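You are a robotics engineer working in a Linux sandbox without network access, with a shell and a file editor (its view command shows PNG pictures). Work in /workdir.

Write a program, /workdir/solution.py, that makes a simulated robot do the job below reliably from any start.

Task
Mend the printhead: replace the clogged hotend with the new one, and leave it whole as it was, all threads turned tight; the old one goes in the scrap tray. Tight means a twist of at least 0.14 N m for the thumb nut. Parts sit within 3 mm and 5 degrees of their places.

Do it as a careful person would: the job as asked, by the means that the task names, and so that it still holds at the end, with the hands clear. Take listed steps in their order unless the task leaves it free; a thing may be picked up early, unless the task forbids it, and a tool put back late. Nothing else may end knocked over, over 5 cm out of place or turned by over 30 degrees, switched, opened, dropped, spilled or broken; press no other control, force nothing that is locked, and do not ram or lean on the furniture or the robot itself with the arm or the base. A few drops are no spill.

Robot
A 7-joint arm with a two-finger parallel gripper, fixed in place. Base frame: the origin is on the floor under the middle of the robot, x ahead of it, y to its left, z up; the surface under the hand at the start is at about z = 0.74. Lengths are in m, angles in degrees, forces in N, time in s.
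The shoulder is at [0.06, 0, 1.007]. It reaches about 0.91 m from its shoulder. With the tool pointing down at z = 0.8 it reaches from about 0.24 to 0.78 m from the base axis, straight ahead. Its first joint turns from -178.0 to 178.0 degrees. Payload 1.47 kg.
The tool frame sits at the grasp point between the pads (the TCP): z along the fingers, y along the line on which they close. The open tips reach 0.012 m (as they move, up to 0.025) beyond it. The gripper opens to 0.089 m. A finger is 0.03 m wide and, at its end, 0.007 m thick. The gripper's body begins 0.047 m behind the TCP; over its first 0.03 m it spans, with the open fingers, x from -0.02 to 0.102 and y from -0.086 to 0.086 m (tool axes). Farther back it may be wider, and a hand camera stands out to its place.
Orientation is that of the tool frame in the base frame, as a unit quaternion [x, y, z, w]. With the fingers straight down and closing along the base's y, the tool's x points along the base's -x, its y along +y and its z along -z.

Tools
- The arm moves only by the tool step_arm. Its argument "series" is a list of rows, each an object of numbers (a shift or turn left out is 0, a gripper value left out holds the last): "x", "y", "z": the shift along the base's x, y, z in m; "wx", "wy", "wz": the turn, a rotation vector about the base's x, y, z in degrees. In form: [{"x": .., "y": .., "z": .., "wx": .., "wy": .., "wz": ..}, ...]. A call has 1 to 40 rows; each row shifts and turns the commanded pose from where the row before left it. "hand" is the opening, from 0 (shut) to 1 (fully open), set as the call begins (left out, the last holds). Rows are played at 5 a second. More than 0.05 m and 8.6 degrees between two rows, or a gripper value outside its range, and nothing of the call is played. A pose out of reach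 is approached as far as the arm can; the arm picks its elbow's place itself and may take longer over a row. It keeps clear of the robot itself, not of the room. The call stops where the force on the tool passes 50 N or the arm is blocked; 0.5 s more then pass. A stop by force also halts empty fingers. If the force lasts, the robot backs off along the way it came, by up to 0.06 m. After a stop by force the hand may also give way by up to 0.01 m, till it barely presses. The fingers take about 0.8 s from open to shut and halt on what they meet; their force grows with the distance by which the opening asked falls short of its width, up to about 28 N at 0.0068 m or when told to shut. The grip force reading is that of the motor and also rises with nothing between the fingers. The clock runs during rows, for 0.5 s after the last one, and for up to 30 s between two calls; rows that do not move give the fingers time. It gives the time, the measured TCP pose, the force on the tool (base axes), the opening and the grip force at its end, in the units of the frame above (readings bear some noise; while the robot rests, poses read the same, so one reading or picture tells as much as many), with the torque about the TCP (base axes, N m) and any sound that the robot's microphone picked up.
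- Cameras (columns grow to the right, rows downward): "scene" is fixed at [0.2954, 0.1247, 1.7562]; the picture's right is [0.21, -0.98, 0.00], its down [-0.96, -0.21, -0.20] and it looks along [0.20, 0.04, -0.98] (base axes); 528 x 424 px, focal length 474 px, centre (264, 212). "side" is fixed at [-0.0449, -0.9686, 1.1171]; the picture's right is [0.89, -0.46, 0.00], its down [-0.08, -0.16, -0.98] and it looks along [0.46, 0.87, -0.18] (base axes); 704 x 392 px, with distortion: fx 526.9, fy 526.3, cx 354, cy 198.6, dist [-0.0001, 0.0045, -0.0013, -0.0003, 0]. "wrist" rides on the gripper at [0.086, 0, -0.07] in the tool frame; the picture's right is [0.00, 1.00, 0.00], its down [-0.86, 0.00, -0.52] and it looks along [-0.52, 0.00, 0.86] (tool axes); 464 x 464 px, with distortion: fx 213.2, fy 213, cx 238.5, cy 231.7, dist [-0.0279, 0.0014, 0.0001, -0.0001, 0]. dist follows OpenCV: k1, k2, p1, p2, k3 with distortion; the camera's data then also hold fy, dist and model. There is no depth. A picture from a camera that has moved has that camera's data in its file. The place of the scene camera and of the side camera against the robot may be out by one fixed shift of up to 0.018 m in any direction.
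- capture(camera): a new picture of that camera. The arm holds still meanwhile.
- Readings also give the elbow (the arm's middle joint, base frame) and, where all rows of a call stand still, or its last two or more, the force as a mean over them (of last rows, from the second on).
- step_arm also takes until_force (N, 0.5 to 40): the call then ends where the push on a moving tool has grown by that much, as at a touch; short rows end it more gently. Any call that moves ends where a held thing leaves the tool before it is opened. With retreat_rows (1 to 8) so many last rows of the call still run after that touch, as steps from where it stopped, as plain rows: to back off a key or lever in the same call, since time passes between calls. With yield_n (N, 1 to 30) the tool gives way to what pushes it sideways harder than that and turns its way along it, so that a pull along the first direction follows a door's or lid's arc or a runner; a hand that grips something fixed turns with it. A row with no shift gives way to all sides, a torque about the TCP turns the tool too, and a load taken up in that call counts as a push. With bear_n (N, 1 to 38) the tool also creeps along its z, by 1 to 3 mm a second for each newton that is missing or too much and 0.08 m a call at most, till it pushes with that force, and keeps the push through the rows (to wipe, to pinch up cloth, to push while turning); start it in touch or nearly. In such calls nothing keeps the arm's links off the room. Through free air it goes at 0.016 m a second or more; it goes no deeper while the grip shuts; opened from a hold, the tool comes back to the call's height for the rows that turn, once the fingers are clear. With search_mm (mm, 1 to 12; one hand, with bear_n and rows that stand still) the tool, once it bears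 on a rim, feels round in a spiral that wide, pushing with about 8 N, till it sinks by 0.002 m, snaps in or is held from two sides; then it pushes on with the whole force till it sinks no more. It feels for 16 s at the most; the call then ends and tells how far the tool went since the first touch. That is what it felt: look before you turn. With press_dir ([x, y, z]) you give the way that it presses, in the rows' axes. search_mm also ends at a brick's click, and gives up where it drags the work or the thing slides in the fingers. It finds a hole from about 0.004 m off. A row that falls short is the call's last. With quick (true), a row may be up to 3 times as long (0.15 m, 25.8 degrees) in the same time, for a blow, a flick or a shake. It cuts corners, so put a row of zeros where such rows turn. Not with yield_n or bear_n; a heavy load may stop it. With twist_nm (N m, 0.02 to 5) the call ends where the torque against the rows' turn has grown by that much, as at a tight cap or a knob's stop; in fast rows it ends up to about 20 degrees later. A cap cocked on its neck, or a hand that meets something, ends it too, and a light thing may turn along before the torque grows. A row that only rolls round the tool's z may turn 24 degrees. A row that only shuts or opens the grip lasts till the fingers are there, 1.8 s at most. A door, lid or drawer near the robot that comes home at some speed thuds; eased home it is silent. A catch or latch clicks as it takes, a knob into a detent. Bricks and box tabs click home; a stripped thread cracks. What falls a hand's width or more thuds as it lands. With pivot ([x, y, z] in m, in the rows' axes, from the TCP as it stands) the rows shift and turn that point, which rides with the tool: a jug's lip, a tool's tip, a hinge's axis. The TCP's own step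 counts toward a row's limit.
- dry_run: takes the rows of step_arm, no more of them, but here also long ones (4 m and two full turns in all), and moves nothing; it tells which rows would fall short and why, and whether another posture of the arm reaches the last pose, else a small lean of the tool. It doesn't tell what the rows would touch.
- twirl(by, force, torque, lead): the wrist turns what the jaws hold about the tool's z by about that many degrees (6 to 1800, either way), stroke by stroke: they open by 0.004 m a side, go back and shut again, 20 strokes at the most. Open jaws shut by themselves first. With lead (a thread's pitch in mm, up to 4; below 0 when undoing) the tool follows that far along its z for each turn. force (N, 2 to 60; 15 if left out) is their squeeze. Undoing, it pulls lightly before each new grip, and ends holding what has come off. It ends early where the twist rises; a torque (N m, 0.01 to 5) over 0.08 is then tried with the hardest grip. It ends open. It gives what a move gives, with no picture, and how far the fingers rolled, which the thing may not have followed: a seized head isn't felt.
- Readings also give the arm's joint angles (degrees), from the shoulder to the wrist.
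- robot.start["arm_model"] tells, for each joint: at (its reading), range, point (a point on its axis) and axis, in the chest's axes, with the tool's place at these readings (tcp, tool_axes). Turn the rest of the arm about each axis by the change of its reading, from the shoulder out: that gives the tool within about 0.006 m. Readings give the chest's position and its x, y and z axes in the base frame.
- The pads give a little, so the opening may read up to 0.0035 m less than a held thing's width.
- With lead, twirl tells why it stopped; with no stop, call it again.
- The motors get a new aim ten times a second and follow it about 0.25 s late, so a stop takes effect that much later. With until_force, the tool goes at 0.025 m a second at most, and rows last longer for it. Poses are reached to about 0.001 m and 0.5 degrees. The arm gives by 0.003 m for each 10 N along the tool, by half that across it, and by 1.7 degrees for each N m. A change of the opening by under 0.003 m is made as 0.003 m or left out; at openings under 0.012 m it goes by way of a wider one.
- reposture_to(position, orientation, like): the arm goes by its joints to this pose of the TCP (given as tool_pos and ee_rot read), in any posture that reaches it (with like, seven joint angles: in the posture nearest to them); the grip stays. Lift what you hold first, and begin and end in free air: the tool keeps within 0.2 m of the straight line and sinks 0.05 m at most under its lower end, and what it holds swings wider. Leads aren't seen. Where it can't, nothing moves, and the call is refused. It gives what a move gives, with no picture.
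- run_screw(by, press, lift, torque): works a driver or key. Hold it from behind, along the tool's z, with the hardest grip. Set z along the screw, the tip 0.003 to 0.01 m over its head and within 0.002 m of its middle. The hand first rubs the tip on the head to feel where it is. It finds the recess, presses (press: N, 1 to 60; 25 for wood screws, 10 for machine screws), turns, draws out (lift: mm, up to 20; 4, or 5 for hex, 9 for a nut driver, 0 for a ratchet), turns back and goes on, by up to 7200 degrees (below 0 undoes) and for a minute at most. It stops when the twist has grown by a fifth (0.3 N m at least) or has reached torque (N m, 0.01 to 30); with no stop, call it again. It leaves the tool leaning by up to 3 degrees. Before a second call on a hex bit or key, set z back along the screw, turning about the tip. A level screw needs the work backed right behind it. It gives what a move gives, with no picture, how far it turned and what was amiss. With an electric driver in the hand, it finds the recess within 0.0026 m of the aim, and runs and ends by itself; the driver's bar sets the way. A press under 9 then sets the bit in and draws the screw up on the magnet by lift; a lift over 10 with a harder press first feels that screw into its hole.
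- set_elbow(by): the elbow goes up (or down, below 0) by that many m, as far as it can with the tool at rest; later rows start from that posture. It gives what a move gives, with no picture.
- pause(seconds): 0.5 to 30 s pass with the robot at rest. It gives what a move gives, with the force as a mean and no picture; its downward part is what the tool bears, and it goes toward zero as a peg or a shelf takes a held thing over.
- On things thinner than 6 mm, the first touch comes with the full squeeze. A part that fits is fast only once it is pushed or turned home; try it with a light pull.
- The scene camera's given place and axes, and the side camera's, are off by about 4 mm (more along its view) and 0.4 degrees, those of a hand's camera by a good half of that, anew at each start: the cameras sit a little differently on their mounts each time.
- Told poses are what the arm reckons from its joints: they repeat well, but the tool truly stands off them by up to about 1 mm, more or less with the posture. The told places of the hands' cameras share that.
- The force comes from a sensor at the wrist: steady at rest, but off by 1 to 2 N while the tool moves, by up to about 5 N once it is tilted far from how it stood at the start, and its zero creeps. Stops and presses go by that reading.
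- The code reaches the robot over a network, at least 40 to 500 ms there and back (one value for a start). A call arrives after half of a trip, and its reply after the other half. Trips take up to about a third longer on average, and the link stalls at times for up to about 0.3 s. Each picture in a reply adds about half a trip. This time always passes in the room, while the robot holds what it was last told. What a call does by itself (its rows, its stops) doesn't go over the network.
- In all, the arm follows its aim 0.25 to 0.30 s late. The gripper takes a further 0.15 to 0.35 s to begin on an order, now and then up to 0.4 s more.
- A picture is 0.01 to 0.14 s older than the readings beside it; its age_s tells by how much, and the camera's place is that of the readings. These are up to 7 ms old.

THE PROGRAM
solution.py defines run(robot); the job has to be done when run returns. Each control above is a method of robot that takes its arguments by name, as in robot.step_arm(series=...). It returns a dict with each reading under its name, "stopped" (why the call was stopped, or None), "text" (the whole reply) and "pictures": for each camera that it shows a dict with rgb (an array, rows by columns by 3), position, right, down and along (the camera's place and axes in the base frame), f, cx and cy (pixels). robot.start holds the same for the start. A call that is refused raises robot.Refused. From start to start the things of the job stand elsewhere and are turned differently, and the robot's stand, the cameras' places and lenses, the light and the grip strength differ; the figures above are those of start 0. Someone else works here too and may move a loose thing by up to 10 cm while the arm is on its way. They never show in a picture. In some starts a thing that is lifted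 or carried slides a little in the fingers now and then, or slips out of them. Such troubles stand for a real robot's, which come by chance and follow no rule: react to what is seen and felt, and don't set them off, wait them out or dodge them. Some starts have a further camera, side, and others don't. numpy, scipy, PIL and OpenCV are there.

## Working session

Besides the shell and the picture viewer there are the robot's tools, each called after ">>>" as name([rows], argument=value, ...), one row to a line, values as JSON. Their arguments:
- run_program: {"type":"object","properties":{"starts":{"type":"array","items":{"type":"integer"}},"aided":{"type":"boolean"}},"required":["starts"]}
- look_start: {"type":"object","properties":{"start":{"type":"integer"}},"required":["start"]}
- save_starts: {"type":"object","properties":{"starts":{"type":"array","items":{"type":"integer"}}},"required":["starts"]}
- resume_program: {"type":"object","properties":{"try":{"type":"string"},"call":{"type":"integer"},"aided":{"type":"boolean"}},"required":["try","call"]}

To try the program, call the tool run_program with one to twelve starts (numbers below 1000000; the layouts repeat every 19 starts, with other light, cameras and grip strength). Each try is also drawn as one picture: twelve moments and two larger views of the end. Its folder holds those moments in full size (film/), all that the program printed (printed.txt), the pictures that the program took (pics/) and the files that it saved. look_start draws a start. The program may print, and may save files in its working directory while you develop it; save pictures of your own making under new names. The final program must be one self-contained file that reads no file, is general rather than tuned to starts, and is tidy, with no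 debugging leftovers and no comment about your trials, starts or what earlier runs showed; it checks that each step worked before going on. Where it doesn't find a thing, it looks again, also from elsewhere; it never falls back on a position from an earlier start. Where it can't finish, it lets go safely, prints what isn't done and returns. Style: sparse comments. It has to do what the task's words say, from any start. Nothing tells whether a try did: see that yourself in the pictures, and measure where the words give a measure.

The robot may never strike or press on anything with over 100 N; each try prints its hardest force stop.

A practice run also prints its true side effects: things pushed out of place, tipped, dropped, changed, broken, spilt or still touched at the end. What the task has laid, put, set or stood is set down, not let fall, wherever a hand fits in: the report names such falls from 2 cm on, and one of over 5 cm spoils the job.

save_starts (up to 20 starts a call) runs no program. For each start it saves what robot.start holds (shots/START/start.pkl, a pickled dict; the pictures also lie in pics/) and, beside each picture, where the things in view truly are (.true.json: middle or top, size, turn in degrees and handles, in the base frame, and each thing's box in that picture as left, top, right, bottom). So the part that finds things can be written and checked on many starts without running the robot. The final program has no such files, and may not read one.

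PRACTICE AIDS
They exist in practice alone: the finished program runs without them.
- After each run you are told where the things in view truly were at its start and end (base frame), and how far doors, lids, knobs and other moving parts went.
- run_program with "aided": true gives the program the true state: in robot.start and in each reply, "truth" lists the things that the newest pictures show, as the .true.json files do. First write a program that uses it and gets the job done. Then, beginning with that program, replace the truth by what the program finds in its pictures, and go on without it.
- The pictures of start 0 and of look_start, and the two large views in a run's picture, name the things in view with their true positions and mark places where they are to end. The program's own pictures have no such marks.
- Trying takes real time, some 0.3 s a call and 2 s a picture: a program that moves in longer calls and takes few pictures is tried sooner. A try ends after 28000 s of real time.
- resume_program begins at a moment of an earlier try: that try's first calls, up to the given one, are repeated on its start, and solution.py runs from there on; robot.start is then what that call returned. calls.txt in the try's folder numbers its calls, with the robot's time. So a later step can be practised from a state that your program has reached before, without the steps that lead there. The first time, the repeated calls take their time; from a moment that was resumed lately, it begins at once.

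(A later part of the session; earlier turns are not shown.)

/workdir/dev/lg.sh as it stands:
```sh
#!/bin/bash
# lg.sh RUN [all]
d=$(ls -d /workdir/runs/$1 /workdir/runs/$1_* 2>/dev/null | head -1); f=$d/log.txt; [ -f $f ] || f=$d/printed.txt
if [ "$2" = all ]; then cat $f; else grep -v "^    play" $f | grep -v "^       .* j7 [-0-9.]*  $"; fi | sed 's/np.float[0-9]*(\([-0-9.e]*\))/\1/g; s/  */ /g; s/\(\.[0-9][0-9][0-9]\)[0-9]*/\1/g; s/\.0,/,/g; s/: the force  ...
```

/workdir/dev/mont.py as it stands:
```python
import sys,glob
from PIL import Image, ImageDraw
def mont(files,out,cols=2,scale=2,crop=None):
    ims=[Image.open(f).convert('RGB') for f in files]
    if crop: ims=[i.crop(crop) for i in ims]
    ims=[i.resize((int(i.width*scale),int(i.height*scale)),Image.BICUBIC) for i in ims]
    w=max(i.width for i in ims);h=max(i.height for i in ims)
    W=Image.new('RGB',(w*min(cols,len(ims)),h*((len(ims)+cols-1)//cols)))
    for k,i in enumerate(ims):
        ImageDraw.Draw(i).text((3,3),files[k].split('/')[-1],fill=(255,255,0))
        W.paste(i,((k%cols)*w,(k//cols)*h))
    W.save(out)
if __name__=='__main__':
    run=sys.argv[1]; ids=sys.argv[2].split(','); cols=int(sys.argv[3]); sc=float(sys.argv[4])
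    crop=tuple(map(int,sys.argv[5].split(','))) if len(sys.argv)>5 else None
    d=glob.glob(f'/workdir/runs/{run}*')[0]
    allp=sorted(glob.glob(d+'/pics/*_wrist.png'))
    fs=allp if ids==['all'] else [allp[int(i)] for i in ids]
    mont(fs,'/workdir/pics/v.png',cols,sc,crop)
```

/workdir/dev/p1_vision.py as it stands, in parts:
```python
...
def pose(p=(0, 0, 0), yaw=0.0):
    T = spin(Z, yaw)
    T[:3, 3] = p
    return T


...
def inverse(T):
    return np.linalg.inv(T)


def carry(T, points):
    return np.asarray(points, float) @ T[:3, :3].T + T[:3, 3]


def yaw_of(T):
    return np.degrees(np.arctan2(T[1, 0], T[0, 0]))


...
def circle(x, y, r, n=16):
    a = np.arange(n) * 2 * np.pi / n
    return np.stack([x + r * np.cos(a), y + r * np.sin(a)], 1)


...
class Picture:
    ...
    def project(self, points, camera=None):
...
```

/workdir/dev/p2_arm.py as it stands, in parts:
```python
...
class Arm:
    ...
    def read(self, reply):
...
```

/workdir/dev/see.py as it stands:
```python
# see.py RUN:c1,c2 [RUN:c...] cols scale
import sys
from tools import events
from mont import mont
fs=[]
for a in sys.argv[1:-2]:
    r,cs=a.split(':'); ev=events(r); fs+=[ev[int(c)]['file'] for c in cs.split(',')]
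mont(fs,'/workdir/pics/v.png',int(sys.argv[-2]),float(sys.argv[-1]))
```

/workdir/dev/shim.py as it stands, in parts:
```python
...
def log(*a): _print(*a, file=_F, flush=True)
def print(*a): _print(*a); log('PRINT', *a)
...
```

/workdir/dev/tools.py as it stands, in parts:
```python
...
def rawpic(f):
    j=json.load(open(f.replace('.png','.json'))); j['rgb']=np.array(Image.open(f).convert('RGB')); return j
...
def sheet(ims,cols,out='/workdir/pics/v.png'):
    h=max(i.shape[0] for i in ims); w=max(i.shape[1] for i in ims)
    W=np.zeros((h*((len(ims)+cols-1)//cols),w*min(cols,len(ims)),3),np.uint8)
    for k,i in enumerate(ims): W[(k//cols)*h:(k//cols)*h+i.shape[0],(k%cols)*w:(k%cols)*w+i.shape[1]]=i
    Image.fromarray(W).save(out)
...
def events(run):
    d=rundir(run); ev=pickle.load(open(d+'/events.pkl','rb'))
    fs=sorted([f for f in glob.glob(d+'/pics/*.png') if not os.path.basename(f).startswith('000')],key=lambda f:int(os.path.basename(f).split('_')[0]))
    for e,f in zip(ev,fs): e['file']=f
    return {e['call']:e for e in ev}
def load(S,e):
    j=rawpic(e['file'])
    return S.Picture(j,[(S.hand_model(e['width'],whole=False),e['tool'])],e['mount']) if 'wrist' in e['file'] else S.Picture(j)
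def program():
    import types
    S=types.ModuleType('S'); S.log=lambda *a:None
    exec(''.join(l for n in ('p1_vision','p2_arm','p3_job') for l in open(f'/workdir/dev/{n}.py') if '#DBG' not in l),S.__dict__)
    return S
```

```bash
cd /workdir && for a in "957 thumb" "962 thumb" "964 cover" "1901 hotend" "962 new" "19016 new" "957 new"; do set -- $a; echo "== $a"; dev/lg.sh $(basename $(ls -d runs/*_start$1)) | grep -A1 "hold.*$2" | grep -v "^--" | cut -c1-130; done; dev/lg.sh 019_start957 all | sed -n '/@wrist5[0-9] hold/,+8p' | cut -c1-150 | head -24
```

```text
== 957 thumb
@wrist56 hold thumb nut [-1.67 -0.13 -0.74] [ 0. -1.1 0. ] 0.52
 TRUE hold [-1.7 0.3 -1.4] tilt 0 dyaw 180
@wrist58 hold thumb nut [-0.11 0.02 0.45] [-0. 0.9 -0. ] 0.26
 TRUE hold [ -1.8 0.6 -40.1] tilt 1 dyaw 165
@wrist172 hold thumb nut [-3.81 -0.01 1.29] [ 0. 15.6 -0. ] 0.62
 TRUE hold [-1.3 0.4 -0.2] tilt 1 dyaw 39
@wrist174 hold thumb nut [-2.97 -0.01 0.63] [-0. 15.2 0. ] 0.52
 TRUE hold [-1.2 0. -0.5] tilt 1 dyaw 39
== 962 thumb
@wrist52 hold thumb nut [-1. -0.04 0.33] [-0. 3.6 -0. ] 0.49
 TRUE hold [ 0.7 -1.5 4.1] tilt 0 dyaw 177
@wrist54 hold thumb nut [-1.27 0.02 2.6 ] [-0. 18.1 0. ] 0.61
 TRUE hold [-1. 1.1 3.1] tilt 1 dyaw 177
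@wrist203 hold thumb nut [-3.29 -0.04 2.39] [ 0. 11. 0.] 0.74
 TRUE hold [ 0.2 1.1 -0.7] tilt 1 dyaw 125
@wrist205 hold thumb nut [ 0.28 -0. 1.14] [0. 4.1 0. ] 0.36
 TRUE hold [ 1.6 1. -39.3] tilt 1 dyaw 135
== 964 cover
@wrist35 hold cover [-0.07 -0.34 0.62] [-0.3 -0.3 0. ] 0.94
 TRUE hold [-0.7 0.2 -0. ] tilt 0 dyaw 0
@wrist37 hold cover [-0.22 -0.38 13.32] [-0.1 -0.2 -0.4] 0.94
 TRUE hold [-0.3 -0.1 12.9] tilt 0 dyaw 1
@wrist217 hold cover [-0.03 -0.05 0.02] [-0. -0.4 -0.2] 0.93
 TRUE hold [ 0.1 0.5 -1.5] tilt 0 dyaw 0
@wrist219 hold cover [-0.46 -0.2 -0.07] [ 0. -0.4 -0.2] 0.92
 TRUE hold [-0.6 0.4 -0.8] tilt 0 dyaw 0
== 1901 hotend
@wrist98 hold clogged hotend [-0.25 0.4 1.07] [0. 0.8 0.1] 0.68
 TRUE hold [ 0.6 -1.4 -0.1] tilt 0 dyaw 0
@wrist102 hold clogged hotend [-0.18 -0.3 -0.42] [-0.1 -2.8 -0. ] 0.75
 TRUE hold [-1.4 1.1 -1.1] tilt 4 dyaw 0
@wrist124 hold new hotend [0.01 0.01 0.23] [-0.1 -1.4 0.1] 0.94
 TRUE hold [ 0.4 1.3 -0.5] tilt 0 dyaw -1
@wrist126 hold new hotend [0.66 0.89 0.25] [0. 1. 0.2] 0.84
 TRUE hold [ 1.3 -1.3 -1. ] tilt 1 dyaw -1
== 962 new
@wrist149 hold new hotend [-1.65 -0.76 1.17] [-0.2 -1.9 0. ] 0.83
 TRUE hold [ 0.4 -1.7 -1.1] tilt 0 dyaw 0
@wrist151 hold new hotend [ 0.19 0.05 -0.82] [-0. 1. 0.1] 0.88
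 TRUE hold [ 0.7 1. -0.6] tilt 0 dyaw 0
== 19016 new
@wrist150 hold new hotend [ 0.12 0.41 -0.03] [ 0. -1.2 0.1] 0.84
 TRUE hold [1.1 0.3 0. ] tilt 0 dyaw 1
@wrist152 hold new hotend [ 0.59 -0.62 2.91] [-0.1 -4.1 -0.1] 0.69
 TRUE hold [0.7 0.3 2.9] tilt 1 dyaw 0
== 957 new
@wrist117 hold new hotend [-1.32 0.31 1.18] [ 0.1 -2.4 -0.1] 0.89
 TRUE hold [ 0.2 -0.1 -0.6] tilt 0 dyaw 0
@wrist119 hold new hotend [-0.48 -0.25 2.14] [-0.1 3.7 -0.1] 0.77
 TRUE hold [ 0.3 -0. 1.7] tilt 0 dyaw 0
@wrist56 hold thumb nut [-1.67 -0.13 -0.74] [ 0. -1.1 0. ] 0.52
 TRUE hold [-1.7 0.3 -1.4] tilt 0 dyaw 180
 play 30 {}
 270.1 [530.3 90.9 781.3] yaw -149.7 lean 0.2 F [0.34 0.21 0.18] w 0.017 j7 -14.2 
@wrist58 hold thumb nut [-0.11 0.02 0.45] [-0. 0.9 -0. ] 0.26
 TRUE hold [ -1.8 0.6 -40.1] tilt 1 dyaw 165
 play 12 {'until_force': 2.5}
 273.2 [530.9 90.8 763.2] yaw -149.7 lean 0.2 F [-0.1 0.1 0.9] w 0.017 j7 -13.4 stopped in row 12 TOUCH
 play 3 {'hand': 0.292}
```

```bash
cd /workdir && dev/lg.sh 019_start957 all | sed -n '/@wrist56 hold/,+22p' | cut -c1-150; dev/lg.sh 019_start962 all | sed -n '/@wrist203 hold/,+26p' | cut -c1-150; cd dev; python3 see.py 957:56,58 962:203,205 4 1; python3 - <<'E'
from tools import *
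for r,cs in (('957',(56,58,63)),('962',(203,205))):
    ev=events(r)
    for c in ev:
        if cs[0]<=c<=cs[-1]+14: print(r,c,np.round(ev[c]['tool'][:3,3],3),[(t['centre'],t['tilt']) for t in ev[c]['truth'] if t['name']=='thumb nut'])
E
```

```text
@wrist56 hold thumb nut [-1.67 -0.13 -0.74] [ 0. -1.1 0. ] 0.52
 TRUE hold [-1.7 0.3 -1.4] tilt 0 dyaw 180
 play 30 {}
 270.1 [530.3 90.9 781.3] yaw -149.7 lean 0.2 F [0.34 0.21 0.18] w 0.017 j7 -14.2 
@wrist58 hold thumb nut [-0.11 0.02 0.45] [-0. 0.9 -0. ] 0.26
 TRUE hold [ -1.8 0.6 -40.1] tilt 1 dyaw 165
 play 12 {'until_force': 2.5}
 273.2 [530.9 90.8 763.2] yaw -149.7 lean 0.2 F [-0.1 0.1 0.9] w 0.017 j7 -13.4 stopped in row 12 TOUCH
 play 3 {'hand': 0.292}
 275.2 [531.6 90.9 765.2] yaw -149.7 lean 0.2 F [-0.22 -0.12 2.62] w 0.026 j7 -13.4 
 play 5 {}
 276.8 [531. 91.6 798.3] yaw -149.7 lean 0.2 F [0. 0.2 0.2] w 0.026 j7 -14.8 
STEP take_off clamp bar
 play 12 {}
 279.8 [424.9 222.2 959.3] yaw -148.7 lean 0.3 F [-0.22 0.49 0.52] w 0.026 j7 -2.7 
@wrist63 plan clamp bar 0.38 [-0. 0. 22.7] -90 0 (0.014, 0.028, 0.0)
 play 10 {}
 282.5 [591.2 226.4 862.4] yaw -179.9 lean 0.4 F [0.17 0.12 0.15] w 0.026 j7 29.2 
@wrist65 head [ 0.17 -0.18 -0. ] -0.03 0.83
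 play 3 {'hand': 0.314}
 283.8 [591.2 226.4 862.6] yaw -179.9 lean 0.4 F [-0.02 -0.03 0.55] w 0.028 j7 29.2 
 play 4 {}
 285.2 [591.4 225.6 823.1] yaw -179.9 lean 0.3 F [0.1 0. 0.4] w 0.028 j7 30.1 
@wrist203 hold thumb nut [-3.29 -0.04 2.39] [ 0. 11. 0.] 0.74
 TRUE hold [ 0.2 1.1 -0.7] tilt 1 dyaw 125
 play 12 {}
 475.2 [666.5 127.1 840.2] yaw 179.4 lean 0.3 F [-0.62 -0.69 -0.43] w 0.017 j7 16.0 
@wrist205 hold thumb nut [ 0.28 -0. 1.14] [0. 4.1 0. ] 0.36
 TRUE hold [ 1.6 1. -39.3] tilt 1 dyaw 135
 head [-0.1 0.19 -0. ] -0.02 0.96
 play 2 {}
 476.4 [667.2 127.4 832.1] yaw 179.9 lean 0.4 F [-0.8 -0.9 -0.7] w 0.017 j7 15.8 
 play 1 {}
 477.3 [666.4 127.8 832. ] yaw 179.4 lean 0.5 F [-1. -0.9 -0.6] w 0.017 j7 15.8 
 play 1 {}
 478.2 [666.3 127.7 833.3] yaw 179.9 lean 0.3 F [-0.8 -0.7 -0.5] w 0.017 j7 15.7 
 play 1 {}
 479.0 [666.9 127. 831.8] yaw 179.8 lean 0.3 F [-0.9 -0.8 -0.7] w 0.017 j7 15.6 
 play 1 {}
 479.8 [666.5 127.8 832. ] yaw 179.9 lean 0.3 F [-0.7 -0.7 -0.7] w 0.017 j7 15.7 
 play 10 {'until_force': 3}
 482.1 [666.5 127.8 824.8] yaw 179.8 lean 0.3 F [-1. -0.9 0.2] w 0.017 j7 15.7 stopped in row 8 TOUCH
 height 3.48 [-0.2 0.19]
 height 3.48 [-0.2 0.19]
 544.4 [665.8 127.7 824.2] yaw 9.6 lean 0.8 F [-0.64 -0.74 -0.53] w 0.028 j7 169.7 
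 605.1 [666.4 127. 821.9] yaw 8.6 lean 0.2 F [-0.79 -0.92 -0.56] w 0.029 j7 170.1 
 665.5 [667. 126.5 820.9] yaw 7.7 lean 0.5 F [-1.22 -0.95 -0.41] w 0.029 j7 170.2 
 688.4 [665.9 128. 821.7] yaw 67.4 lean 0.4 F [-1.27 -1. -0.45] w 0.029 j7 115.9 
 height 0.38 [-0.8 0.39]
 play 5 {}
957 56 [0.616 0.226 0.843] [([0.616, 0.227, 0.824], 0)]
957 58 [0.53  0.091 0.781] [([0.53, 0.09, 0.801], 1)]
957 63 [0.425 0.222 0.959] [([0.53, 0.09, 0.747], 0)]
957 65 [0.591 0.226 0.862] [([0.53, 0.09, 0.747], 0)]
957 75 [0.591 0.226 0.837] [([0.53, 0.09, 0.747], 0)]
957 77 [0.396 0.315 0.78 ] []
962 203 [ 0.579 -0.008  0.78 ] [([0.579, -0.009, 0.76], 1)]
962 205 [0.666 0.127 0.84 ] [([0.668, 0.126, 0.859], 1)]
962 217 [0.666 0.128 0.856] [([0.665, 0.127, 0.801], 180)]
```

View /workdir/pics/v.png

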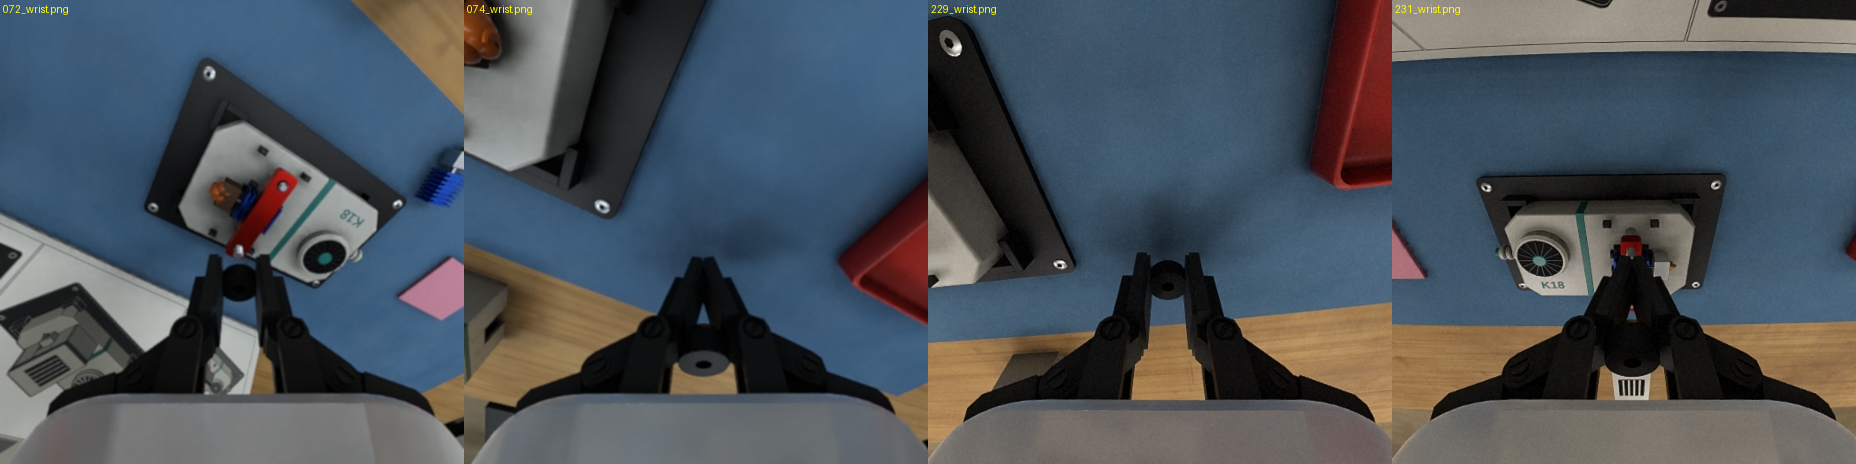

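```bash
cd /workdir && dev/lg.sh 019_start962 all | grep -v "^ play" | sed -n '/STEP put_on new/,/STEP put_on thumb/p' | cut -c1-150; grep -n "repeat\|backlash" -r /workdir/start0 2>/dev/null | head
```

```text
STEP put_on new hotend
 378.2 [474.5 126.7 959.8] yaw -163.2 lean 0.2 F [-1.2 -0.32 -0.28] w 0.062 j7 -1.0 
@wrist132 play 3 {'hand': 1.0}
 380.3 [474.7 126.5 959.8] yaw -163.2 lean 0.2 F [-0.96 -0.74 -0.18] w 0.088 j7 -1.0 
 382.9 [525.2 263.6 829.7] yaw -150.5 lean 0.2 F [-0.89 -0.51 -0.7 ] w 0.088 j7 6.4 
@wrist135 seen new hotend [(0.86, [574, 291, 748.0], 74), (0.2, [529, 194, 748.0], -89)]
 tint (0.001, -0.054)
 385.1 [495.8 316.2 829.6] yaw -150.5 lean 0.3 F [-0.94 -0.38 -0.18] w 0.088 j7 13.4 
@wrist137 measured new hotend [574.2 291.4 747.1] yaw 74.1 tilt 1.5 0.81 | level [574.2 291.5 747.6] 0.78
 plan new hotend 2.23 [11.2 0. 19.1] -90 0 (0.048, 0.062, 0.0)
 390.2 [576.6 301.6 817.4] yaw -16.0 lean 0.2 F [-0.94 -0.84 -0.43] w 0.088 j7 -115.6 
@wrist139 hover [ 0.51 -0.69 0. ] 0.14 0.87
 392.2 [576.6 301.7 817.4] yaw -16.0 lean 0.2 F [-0.97 -0.94 -0.29] w 0.062 j7 -115.6 
 393.6 [578.3 301. 779.5] yaw -16.1 lean 0.3 F [-1.1 -1.7 -0.7] w 0.062 j7 -114.7 
 394.4 [577.9 302. 780.4] yaw -15.9 lean 0.2 F [-0.9 -1. -0.3] w 0.062 j7 -114.6 
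 395.2 [577.8 302. 780.3] yaw -15.9 lean 0.2 F [-1. -0.9 -0.4] w 0.062 j7 -114.6 
 396.1 [577.1 301.4 780.2] yaw -15.9 lean 0.2 F [-1. -0.9 -0.3] w 0.062 j7 -114.6 
 396.9 [578.9 301.4 780.3] yaw -15.9 lean 0.2 F [-1. -1. -0.5] w 0.062 j7 -114.7 
 398.5 [577.3 301.6 766.1] yaw -15.9 lean 0.2 F [-0.9 -0.8 -0.4] w 0.062 j7 -114.2 
 400.7 [577.3 301.3 766.4] yaw -15.9 lean 0.2 F [-0.99 -1. -0.25] w 0.048 j7 -114.2 
 402.1 [577.5 301.6 778.7] yaw -16.0 lean 0.2 F [-1. -1. -0.8] w 0.048 j7 -114.6 
@wrist149 hold new hotend [-1.65 -0.76 1.17] [-0.2 -1.9 0. ] 0.83
 TRUE hold [ 0.4 -1.7 -1.1] tilt 0 dyaw 0
 408.5 [640.7 116.9 813.2] yaw 179.9 lean 0.2 F [-0.94 -0.91 -0.75] w 0.048 j7 14.8 
@wrist151 hold new hotend [ 0.19 0.05 -0.82] [-0. 1. 0.1] 0.88
 TRUE hold [ 0.7 1. -0.6] tilt 0 dyaw 0
 head [-0.28 0.08 0. ] -0.05 0.87
 409.7 [640.6 115.9 805.3] yaw 179.7 lean 0.3 F [-0.8 -1.2 -0.7] w 0.048 j7 15.4 
 410.5 [641.5 117. 805.9] yaw 179.7 lean 0.2 F [-1.2 -0.9 -0.2] w 0.048 j7 15.4 
 411.4 [640.8 116.2 805.6] yaw 179.7 lean 0.2 F [-0.9 -1.1 -0.7] w 0.048 j7 15.4 
 413.5 [640.7 115.9 800. ] yaw 179.7 lean 0.2 F [-0.7 -1. -0.3] w 0.048 j7 15.4 stopped in row 8 TOUCH
 height 3.39 [-0.14 -0.48]
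 height 3.39 [-0.14 -0.48]
 415.1 [640.8 116. 800. ] yaw 179.7 lean 0.1 F [-0.84 -0.95 -0.23] w 0.062 j7 15.4 
 416.7 [640.5 116.3 834.9] yaw 179.7 lean 0.1 F [-1. -0.7 -0.4] w 0.062 j7 15.0 
@wrist158 head [ 0.23 -0.1 -0. ] -0.02 0.93
 check new hotend [ 0. -0.14 0.16] [-1. -1. 0.8] 0.76
STEP put_on clamp bar
 418.5 [640.6 116.3 834.9] yaw 179.7 lean 0.1 F [-0.93 -0.86 -0.41] w 0.088 j7 15.0 
 421.1 [397.7 190.7 829.5] yaw -150.7 lean 0.2 F [-0.87 -0.82 -0.52] w 0.088 j7 -0.6 
@wrist161 seen clamp bar [(0.86, [446, 218, 744.0], 89), (0.4, [501, 114, 744.0], 180), (0.29, [501, 67, 744.0], 0)]
 423.1 [367.5 243.3 830.6] yaw -150.6 lean 0.2 F [-1.02 -0.47 -0.24] w 0.088 j7 8.4 
@wrist163 measured clamp bar [445.9 218. 744.2] yaw 88.9 tilt 2.2 0.86 | level [446. 218. 743.9] 0.84
 plan clamp bar 0.51 [-0. 0. 22.7] 90 0 (0.014, 0.028, 0.0)
 425.6 [446.5 217.5 816.2] yaw 179.1 lean 0.3 F [-0.7 -0.82 -0.36] w 0.088 j7 33.6 
@wrist165 hover [ 0.49 0.86 -0. ] 0.3 0.97
 427.5 [446.5 217.5 816.2] yaw 179.1 lean 0.3 F [-0.79 -0.85 -0.28] w 0.028 j7 33.6 
 429.0 [446.2 218.1 776.8] yaw 179.1 lean 0.2 F [-0.8 -0.9 -0.3] w 0.028 j7 36.3 
 429.8 [446.8 219. 776.9] yaw 179.1 lean 0.3 F [-0.9 -1. -0.5] w 0.028 j7 36.3 
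 430.6 [446.8 219. 776.8] yaw 179.1 lean 0.3 F [-0.8 -0.9 -0.4] w 0.028 j7 36.3 
 431.4 [446.8 219. 776.8] yaw 179.1 lean 0.3 F [-0.6 -0.8 -0.2] w 0.028 j7 36.3 
 432.2 [445.2 219.1 776.8] yaw 179.1 lean 0.3 F [-0.8 -0.8 -0.6] w 0.028 j7 36.4 
 433.7 [447.2 217.9 767.2] yaw 179.1 lean 0.3 F [-0.8 -0.8 -0.3] w 0.028 j7 36.8 
 435.5 [447.1 218. 767.2] yaw 179.1 lean 0.5 F [-0.95 -0.88 -0.33] w 0.014 j7 37.7 
 436.9 [446.6 218.1 778.8] yaw 179.1 lean 0.5 F [-0.8 -0.8 -0.5] w 0.014 j7 36.9 
@wrist175 hold clamp bar [-0.51 -0.12 0.14] [-0. -0.4 -0. ] 0.88
 TRUE hold [-1.1 1. -0.5] tilt 0 dyaw 180
 440.5 [641.6 127.5 839.9] yaw 180.0 lean 0.2 F [-0.73 -0.97 -0.58] w 0.014 j7 16.6 
@wrist177 hold clamp bar [-0.28 -0.11 -0.52] [-0. -0.3 -0. ] 0.77
 TRUE hold [-0.9 1.5 0.6] tilt 1 dyaw 180
 head [-0.29 0.19 0. ] -0.03 0.93
 441.7 [641.4 127.4 832. ] yaw 179.5 lean 0.6 F [-0.7 -0.7 -0.8] w 0.014 j7 16.8 
 442.5 [640.8 128. 832. ] yaw 179.5 lean 0.0 F [-1.1 -1. -0.5] w 0.014 j7 17.3 
 443.3 [640.7 128.1 832.1] yaw 179.5 lean 0.0 F [-0.7 -0.8 -0.3] w 0.014 j7 17.3 
 444.2 [641.6 127.4 832.9] yaw 179.5 lean 0.0 F [-0.7 -0.9 -0.5] w 0.014 j7 17.2 
 445.0 [641.5 127.2 831.7] yaw 179.5 lean 0.0 F [-0.6 -0.7 -0.5] w 0.014 j7 17.2 
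 448.6 [641.6 127.7 813.5] yaw 179.5 lean 0.0 F [-0.8 -0.9 0. ] w 0.014 j7 17.4 stopped in row 15 TOUCH
 height 0.36 [0.48 0.04]
 height 0.36 [0.48 0.04]
 450.2 [641.6 127.7 813.5] yaw 179.5 lean 0.0 F [-0.91 -0.84 -0.3 ] w 0.028 j7 17.4 
 451.8 [640.9 127.8 848.3] yaw 179.5 lean 0.0 F [-1.1 -0.8 -0.3] w 0.028 j7 17.0 
@wrist186 head [ 0.3 -0.1 -0. ] 0.03 0.95
 check clamp bar [ 0.23 0.36 -0.03] [-0.1 -0. -0.4] 0.93
STEP put_on thumb nut
```

```bash
cd /workdir/dev && cat >> tools.py <<'E'
def crop_at(S,e,centre,half=45,scale=5):
    p=load(S,e); px=p.project(np.array(centre,float)); raw=rawpic(e['file'])['rgb']
    x,y=int(px[0]),int(px[1]); pad=np.pad(raw,((half,half),(half,half),(0,0)))
    if not(0<=x<raw.shape[1] and 0<=y<raw.shape[0]): return None
    im=cv2.resize(pad[y:y+2*half,x:x+2*half],None,fx=scale,fy=scale,interpolation=cv2.INTER_CUBIC)
    im=np.clip(255*(im/255.)**0.7,0,255).astype(np.uint8).copy()
    cv2.putText(im,e['file'].split('/')[-3][4:]+' '+str(e['call']),(3,14),0,0.5,(255,255,0)); return im
def tru(e,name):
    for t in e['truth']:
        if t['name']==name and 'centre' in t: return t
E
python3 - <<'E'
from tools import *
S=program(); ims=[]
for r,name,lo,hi in (('19008','clogged hotend',104,126),('19016','clogged hotend',104,124),('19007','clogged hotend',104,125),('19014','clogged hotend',99,112)):
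    ev=events(r); n=0
    for c,e in ev.items():
        t=tru(e,name)
        if lo<=c<=hi and t and 'wrist' in e['file'] and np.linalg.norm(e['tool'][:3,3]-t['centre'])<0.13 and n<4:
            im=crop_at(S,e,t['centre'],50,4)
            if im is not None: ims.append(im); n+=1
sheet(ims,4)
E
```

```text
(no output)
```

View /workdir/pics/v.png

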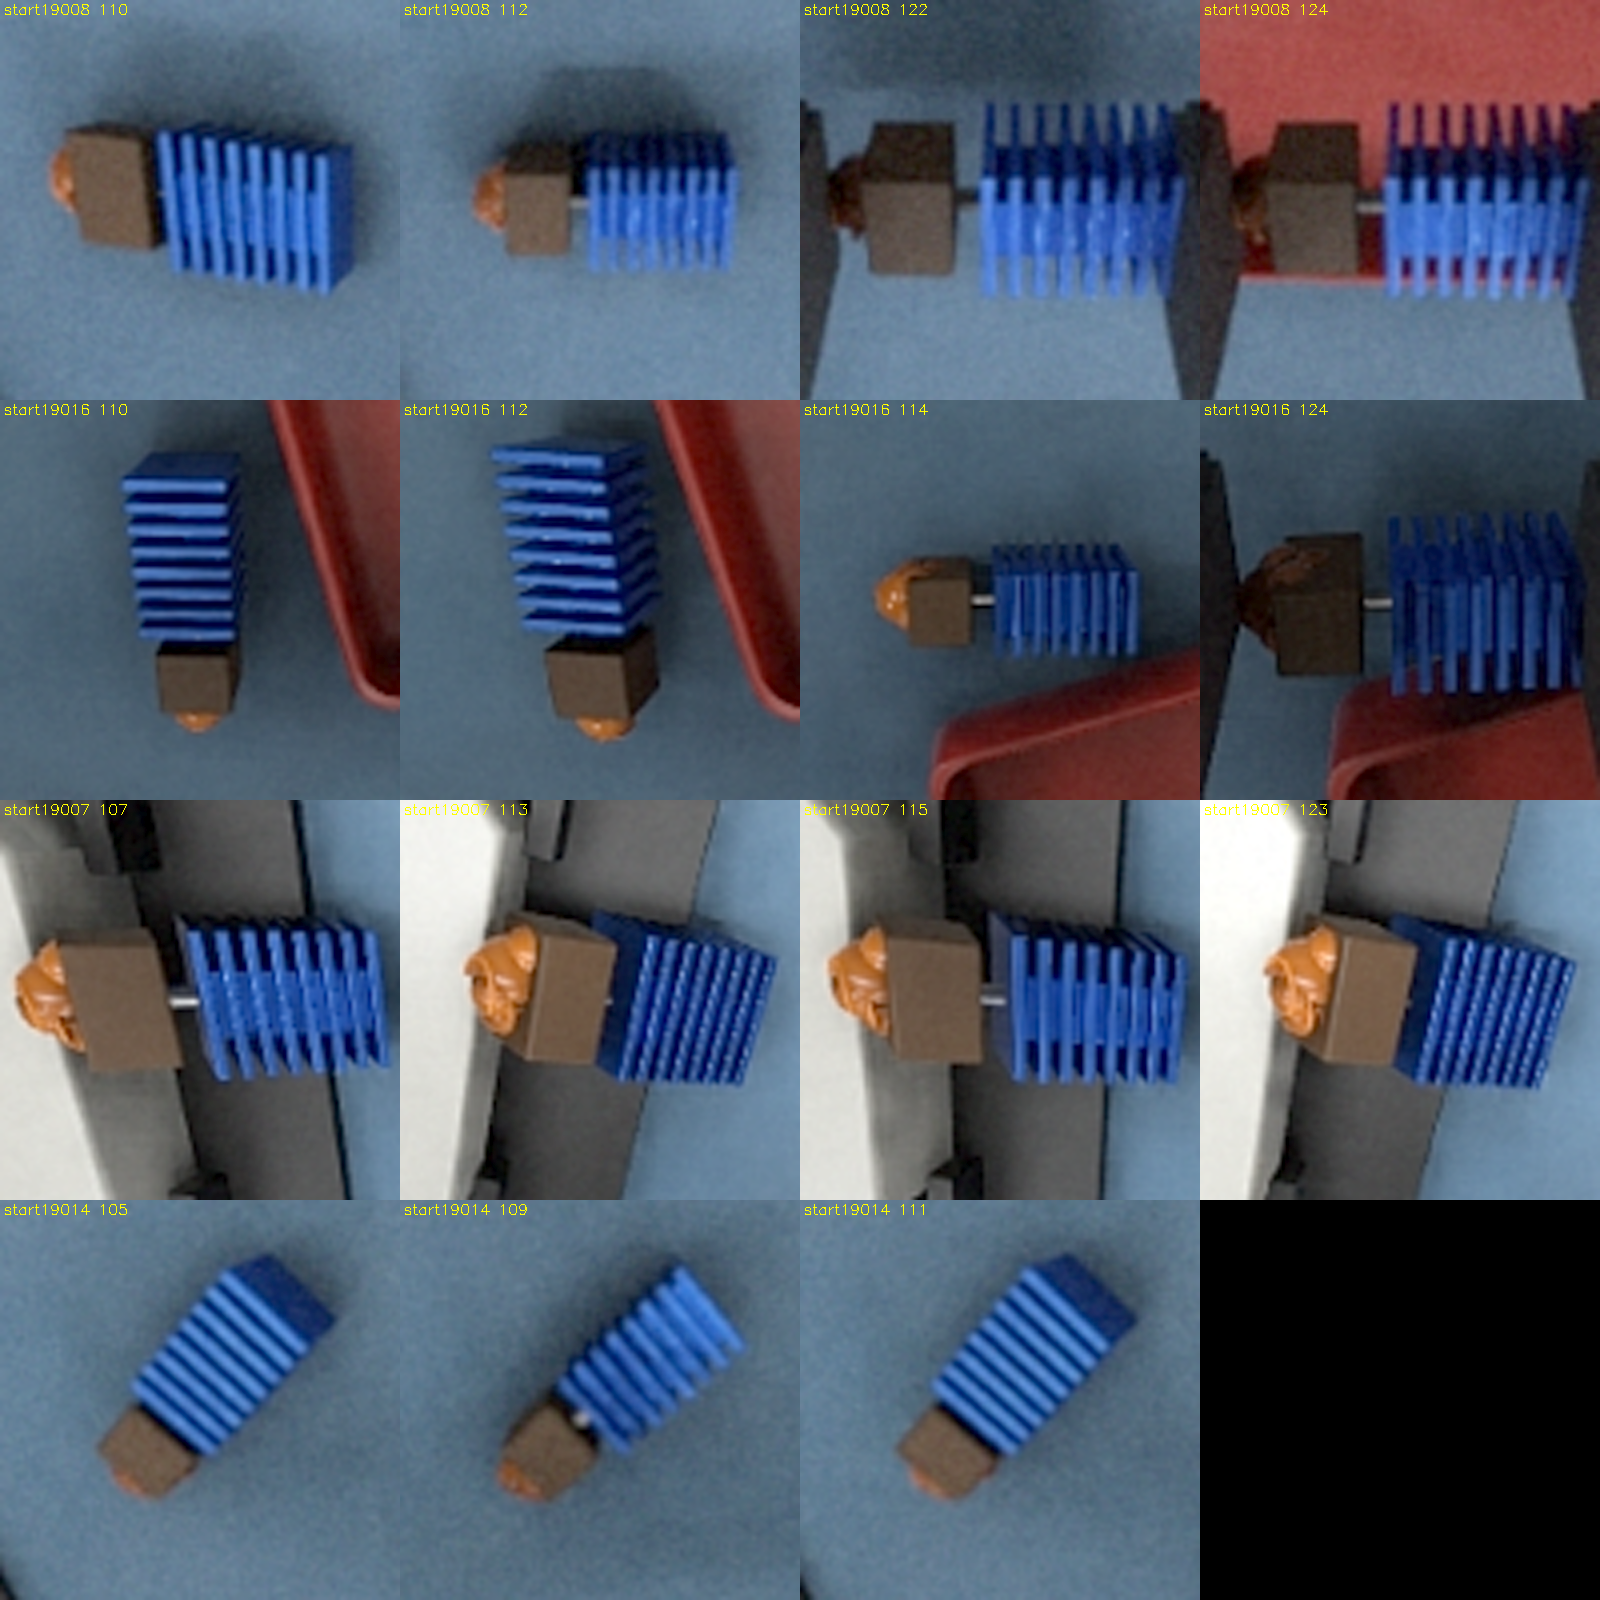

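```bash
cd /workdir/dev && python3 - <<'E'
from tools import *
import re
S=program()
for d in sorted(glob.glob('/workdir/runs/01[89]_*'))+sorted(glob.glob('/workdir/runs/021_*')):
    ev=events(os.path.basename(d)); L=None;H=None
    for e in ev.values():
        L=L or tru(e,'leaflet'); H=H or tru(e,'head cover')
    m=re.search(r'leaflet \(array\(\[(.*?),(.*?),.*?\]\), (?:np.float64\()?([-0-9.e]+)\)?, (?:np.float64\()?([0-9.]+)',open(d+'/log.txt').read())
    if not L: continue
    T=S.inverse(S.pose(H['centre'],H['yaw']))@S.pose(L['centre'],L['yaw'])
    u,v,a,h=map(float,m.groups()); F=S.inverse(S.pose((u/1e3,v/1e3,0),a))@T
    print(os.path.basename(d),L['size'],L['tilt'],L['foot_top_z'],'centre in est frame',np.round(F[:2,3]*1e3),'dyaw',round(S.yaw_of(F),1),'half',round(h*1e3))
E
```

```text
018_start11 [0.42, 0.193, 0.265] 0 [0.74, 1.005] centre in est frame [14. 93.] dyaw -0.1 half 231
018_start12 [0.42, 0.193, 0.265] 0 [0.74, 1.005] centre in est frame [15. 94.] dyaw 0.0 half 232
018_start13 [0.42, 0.193, 0.265] 0 [0.74, 1.005] centre in est frame [-1. 93.] dyaw -0.1 half 232
018_start15 [0.42, 0.193, 0.265] 0 [0.74, 1.005] centre in est frame [ 1. 93.] dyaw -0.1 half 226
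018_start17 [0.42, 0.193, 0.265] 0 [0.74, 1.005] centre in est frame [ 8. 92.] dyaw -0.5 half 223
018_start18 [0.42, 0.193, 0.265] 0 [0.74, 1.005] centre in est frame [ 0. 91.] dyaw -0.5 half 226
018_start2 [0.42, 0.193, 0.265] 0 [0.74, 1.005] centre in est frame [-11.  89.] dyaw -0.1 half 224
018_start3 [0.42, 0.193, 0.265] 0 [0.74, 1.005] centre in est frame [-10.  92.] dyaw -0.4 half 228
018_start4 [0.42, 0.193, 0.265] 0 [0.74, 1.005] centre in est frame [36. 91.] dyaw 0.4 half 254
018_start5 [0.42, 0.193, 0.265] 0 [0.74, 1.005] centre in est frame [27. 91.] dyaw 0.6 half 244
018_start6 [0.42, 0.193, 0.265] 0 [0.74, 1.005] centre in est frame [38. 91.] dyaw -0.1 half 253
018_start9 [0.42, 0.193, 0.265] 0 [0.74, 1.005] centre in est frame [50. 93.] dyaw 0.1 half 266
019_start951 [0.42, 0.193, 0.265] 0 [0.74, 1.005] centre in est frame [ 1. 93.] dyaw 0.3 half 226
019_start952 [0.42, 0.193, 0.265] 0 [0.74, 1.005] centre in est frame [-23.  91.] dyaw -0.5 half 236
019_start953 [0.42, 0.193, 0.265] 0 [0.74, 1.005] centre in est frame [-7. 93.] dyaw 0.2 half 229
019_start955 [0.42, 0.193, 0.265] 0 [0.74, 1.005] centre in est frame [23. 92.] dyaw 0.9 half 240
019_start957 [0.42, 0.193, 0.265] 0 [0.74, 1.005] centre in est frame [87. 94.] dyaw 0.3 half 303
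019_start958 [0.42, 0.193, 0.265] 0 [0.74, 1.005] centre in est frame [-19.  93.] dyaw 0.2 half 234
019_start959 [0.42, 0.193, 0.265] 0 [0.74, 1.005] centre in est frame [50. 93.] dyaw 0.3 half 270
019_start960 [0.42, 0.193, 0.265] 0 [0.74, 1.005] centre in est frame [26. 93.] dyaw 0.5 half 243
019_start962 [0.42, 0.193, 0.265] 0 [0.74, 1.005] centre in est frame [14. 92.] dyaw -0.6 half 230
019_start963 [0.42, 0.193, 0.265] 0 [0.74, 1.005] centre in est frame [-11.  91.] dyaw -0.6 half 222
019_start964 [0.42, 0.193, 0.265] 0 [0.74, 1.005] centre in est frame [-0. 91.] dyaw 0.1 half 226
019_start966 [0.42, 0.193, 0.265] 0 [0.74, 1.005] centre in est frame [-3. 91.] dyaw -0.5 half 220
021_start19000 [0.42, 0.193, 0.265] 0 [0.74, 1.005] centre in est frame [-10.  94.] dyaw 0.0 half 236
021_start19001 [0.42, 0.193, 0.265] 0 [0.74, 1.005] centre in est frame [-27.  93.] dyaw 0.3 half 242
021_start19003 [0.42, 0.193, 0.265] 0 [0.74, 1.005] centre in est frame [ 1. 93.] dyaw 0.4 half 221
021_start19005 [0.42, 0.193, 0.265] 0 [0.74, 1.005] centre in est frame [ 9. 91.] dyaw 0.6 half 225
021_start19007 [0.42, 0.193, 0.265] 0 [0.74, 1.005] centre in est frame [83. 93.] dyaw 0.1 half 299
021_start19008 [0.42, 0.193, 0.265] 0 [0.74, 1.005] centre in est frame [-21.  93.] dyaw 0.2 half 236
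021_start19009 [0.42, 0.193, 0.265] 0 [0.74, 1.005] centre in est frame [49. 93.] dyaw 0.2 half 268
021_start19010 [0.42, 0.193, 0.265] 0 [0.74, 1.005] centre in est frame [ 4. 93.] dyaw 0.5 half 221
021_start19012 [0.42, 0.193, 0.265] 0 [0.74, 1.005] centre in est frame [16. 92.] dyaw -0.6 half 232
021_start19014 [0.42, 0.193, 0.265] 0 [0.74, 1.005] centre in est frame [ 2. 91.] dyaw 0.1 half 228
021_start19015 [0.42, 0.193, 0.265] 0 [0.74, 1.005] centre in est frame [ 8. 95.] dyaw 0.4 half 222
021_start19016 [0.42, 0.193, 0.265] 0 [0.74, 1.005] centre in est frame [-3. 91.] dyaw -0.5 half 220
```

```bash
cd /workdir/dev && python3 - <<'E'
from tools import *
S=program(); ims=[]
ev=events('955'); L=[tru(e,'leaflet') for e in ev.values() if tru(e,'leaflet')][0]; print(L)
T=S.pose((*L['centre'][:2],0.74),L['yaw'])
for c in (3,7,118,124,129,134):
    p=load(S,ev[c]); im=cv2.resize(np.clip(255*(p.rgb/255)**0.7,0,255).astype(np.uint8),None,fx=1.4,fy=1.4)
    for top,col in ((0,(0,255,0)),(0.0755,(255,0,255))):
        for x in (-0.21,0.21):
            for a,b in (((x,-0.0965,0),(x,top,0.265)),((x,top,0.265),(x,0.0965,0)),((-0.21,top,0.265),(0.21,top,0.265)),((-0.21,-0.0965,0),(0.21,-0.0965,0))):
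                for q in p.project(S.carry(T,np.linspace(a,b,40))): cv2.circle(im,tuple(int(v*1.4) for v in q),1,col,-1)
    ims.append(im)
sheet(ims,3)
E
```

```text
{'name': 'leaflet', 'centre': [0.899, 0.023, 0.873], 'size': [0.42, 0.193, 0.265], 'yaw': -77.0, 'tilt': 0, 'foot_top_z': [0.74, 1.005]}
```

View /workdir/pics/v.png

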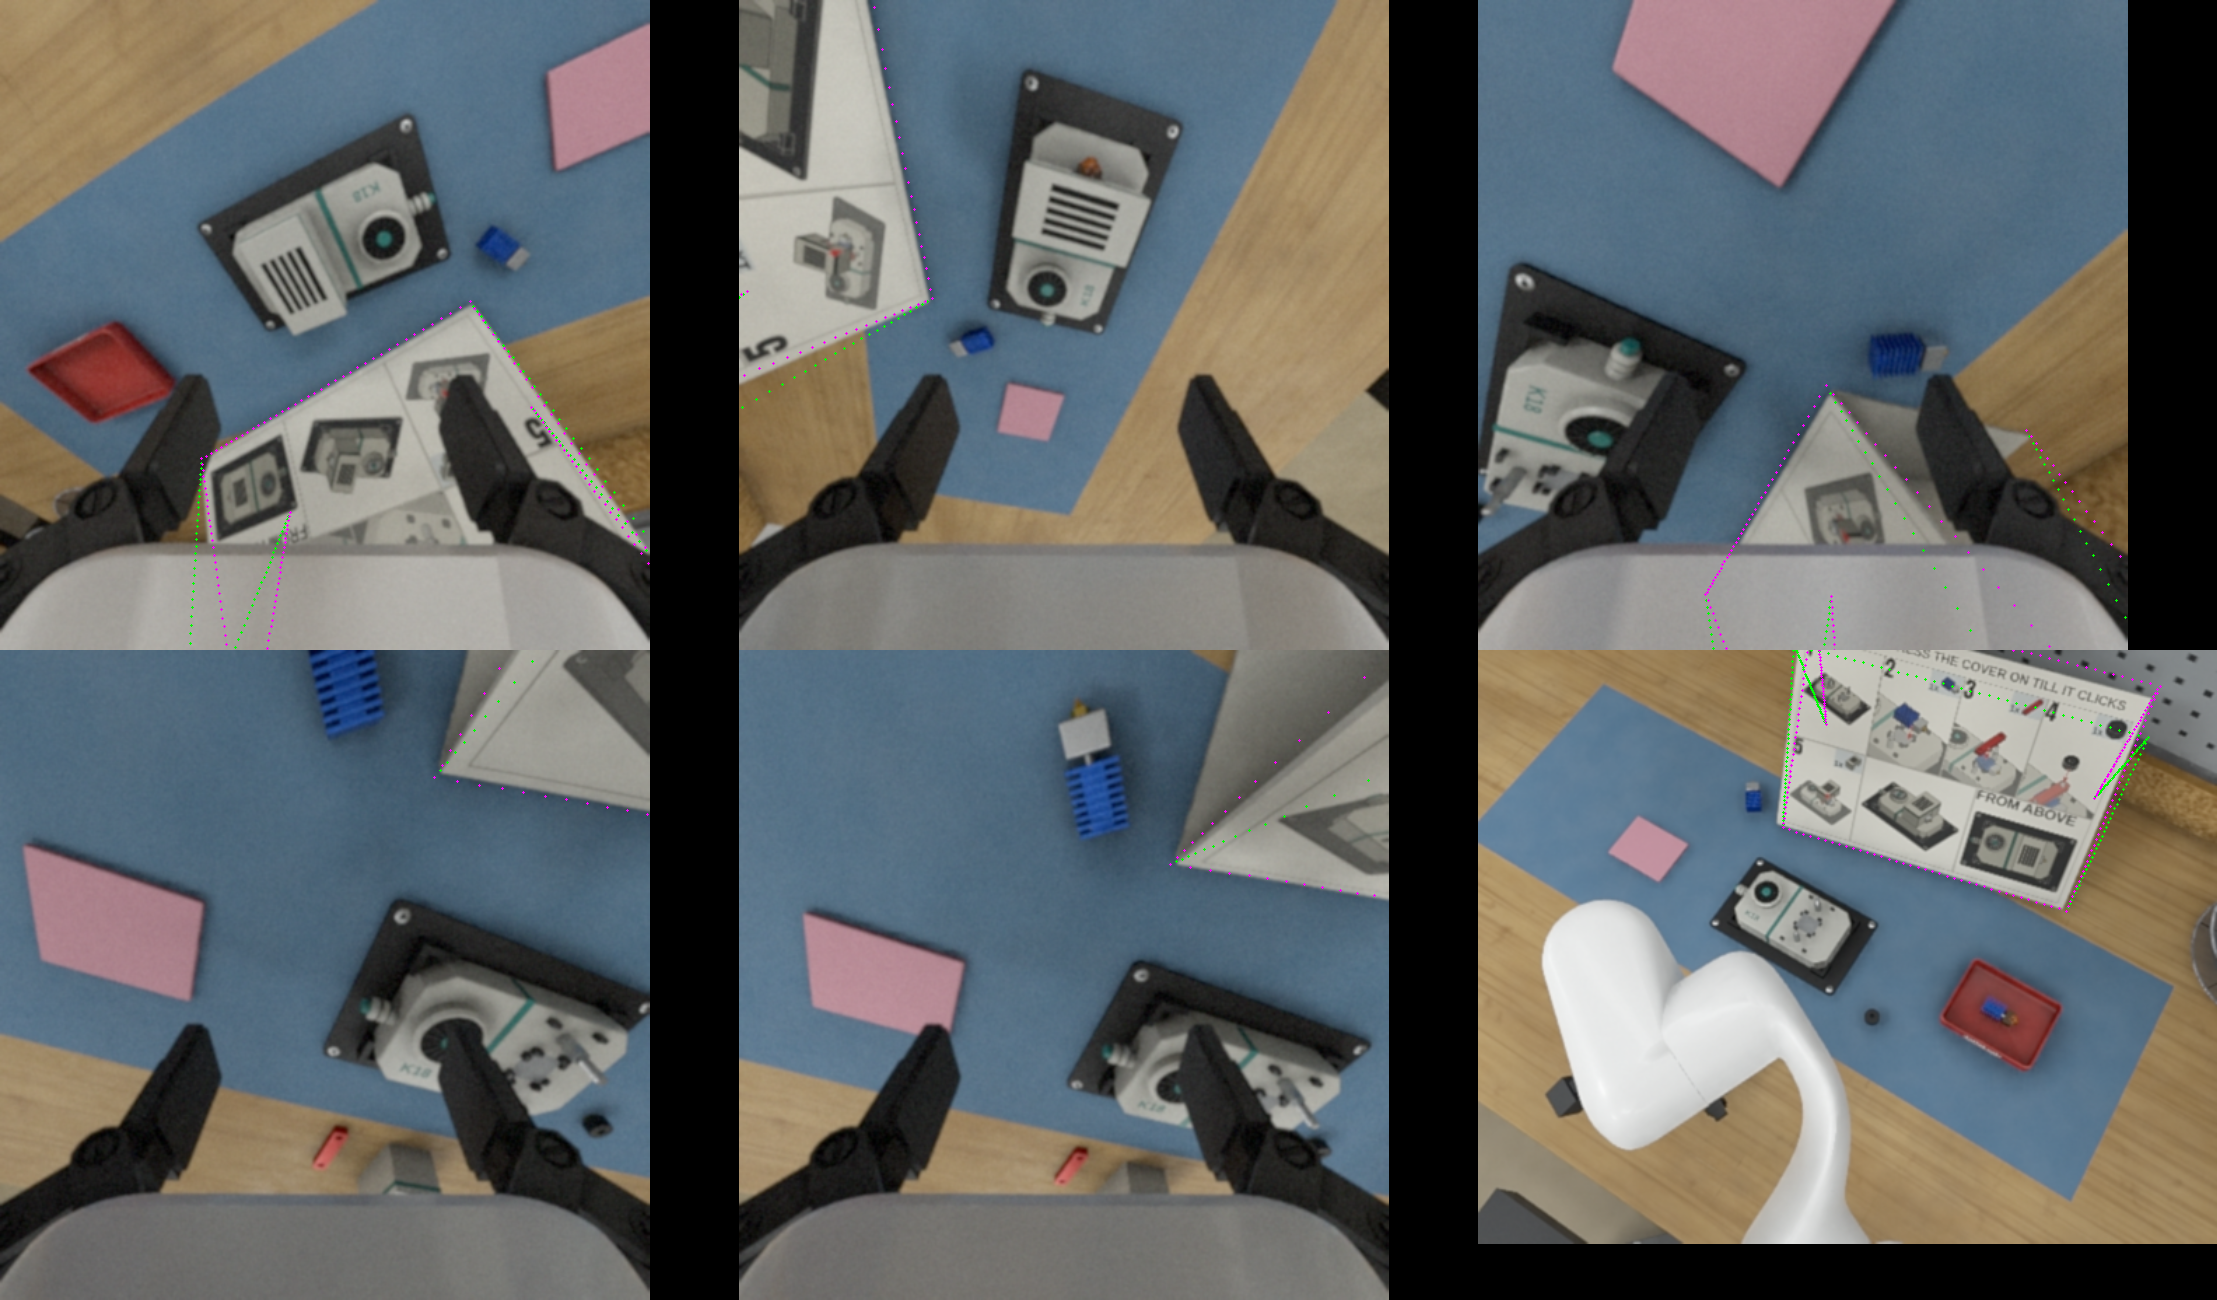

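```bash
cd /workdir/dev && python3 - <<'E'
from tools import *
S=program(); ims=[]
for r,name,cs in (('960','thumb nut',(182,206,208,163,165,167,177)),('962','thumb nut',(203,217)),('19005','thumb nut',(40,42,56,58)),('19003','thumb nut',(40,42,44,58))):
    ev=events(r)
    for c in cs:
        if c in ev and tru(ev[c],name):
            im=crop_at(S,ev[c],tru(ev[c],name)['centre'],28,7)
            if im is not None: ims.append(im)
sheet(ims,5)
E
```

```text
(no output)
```

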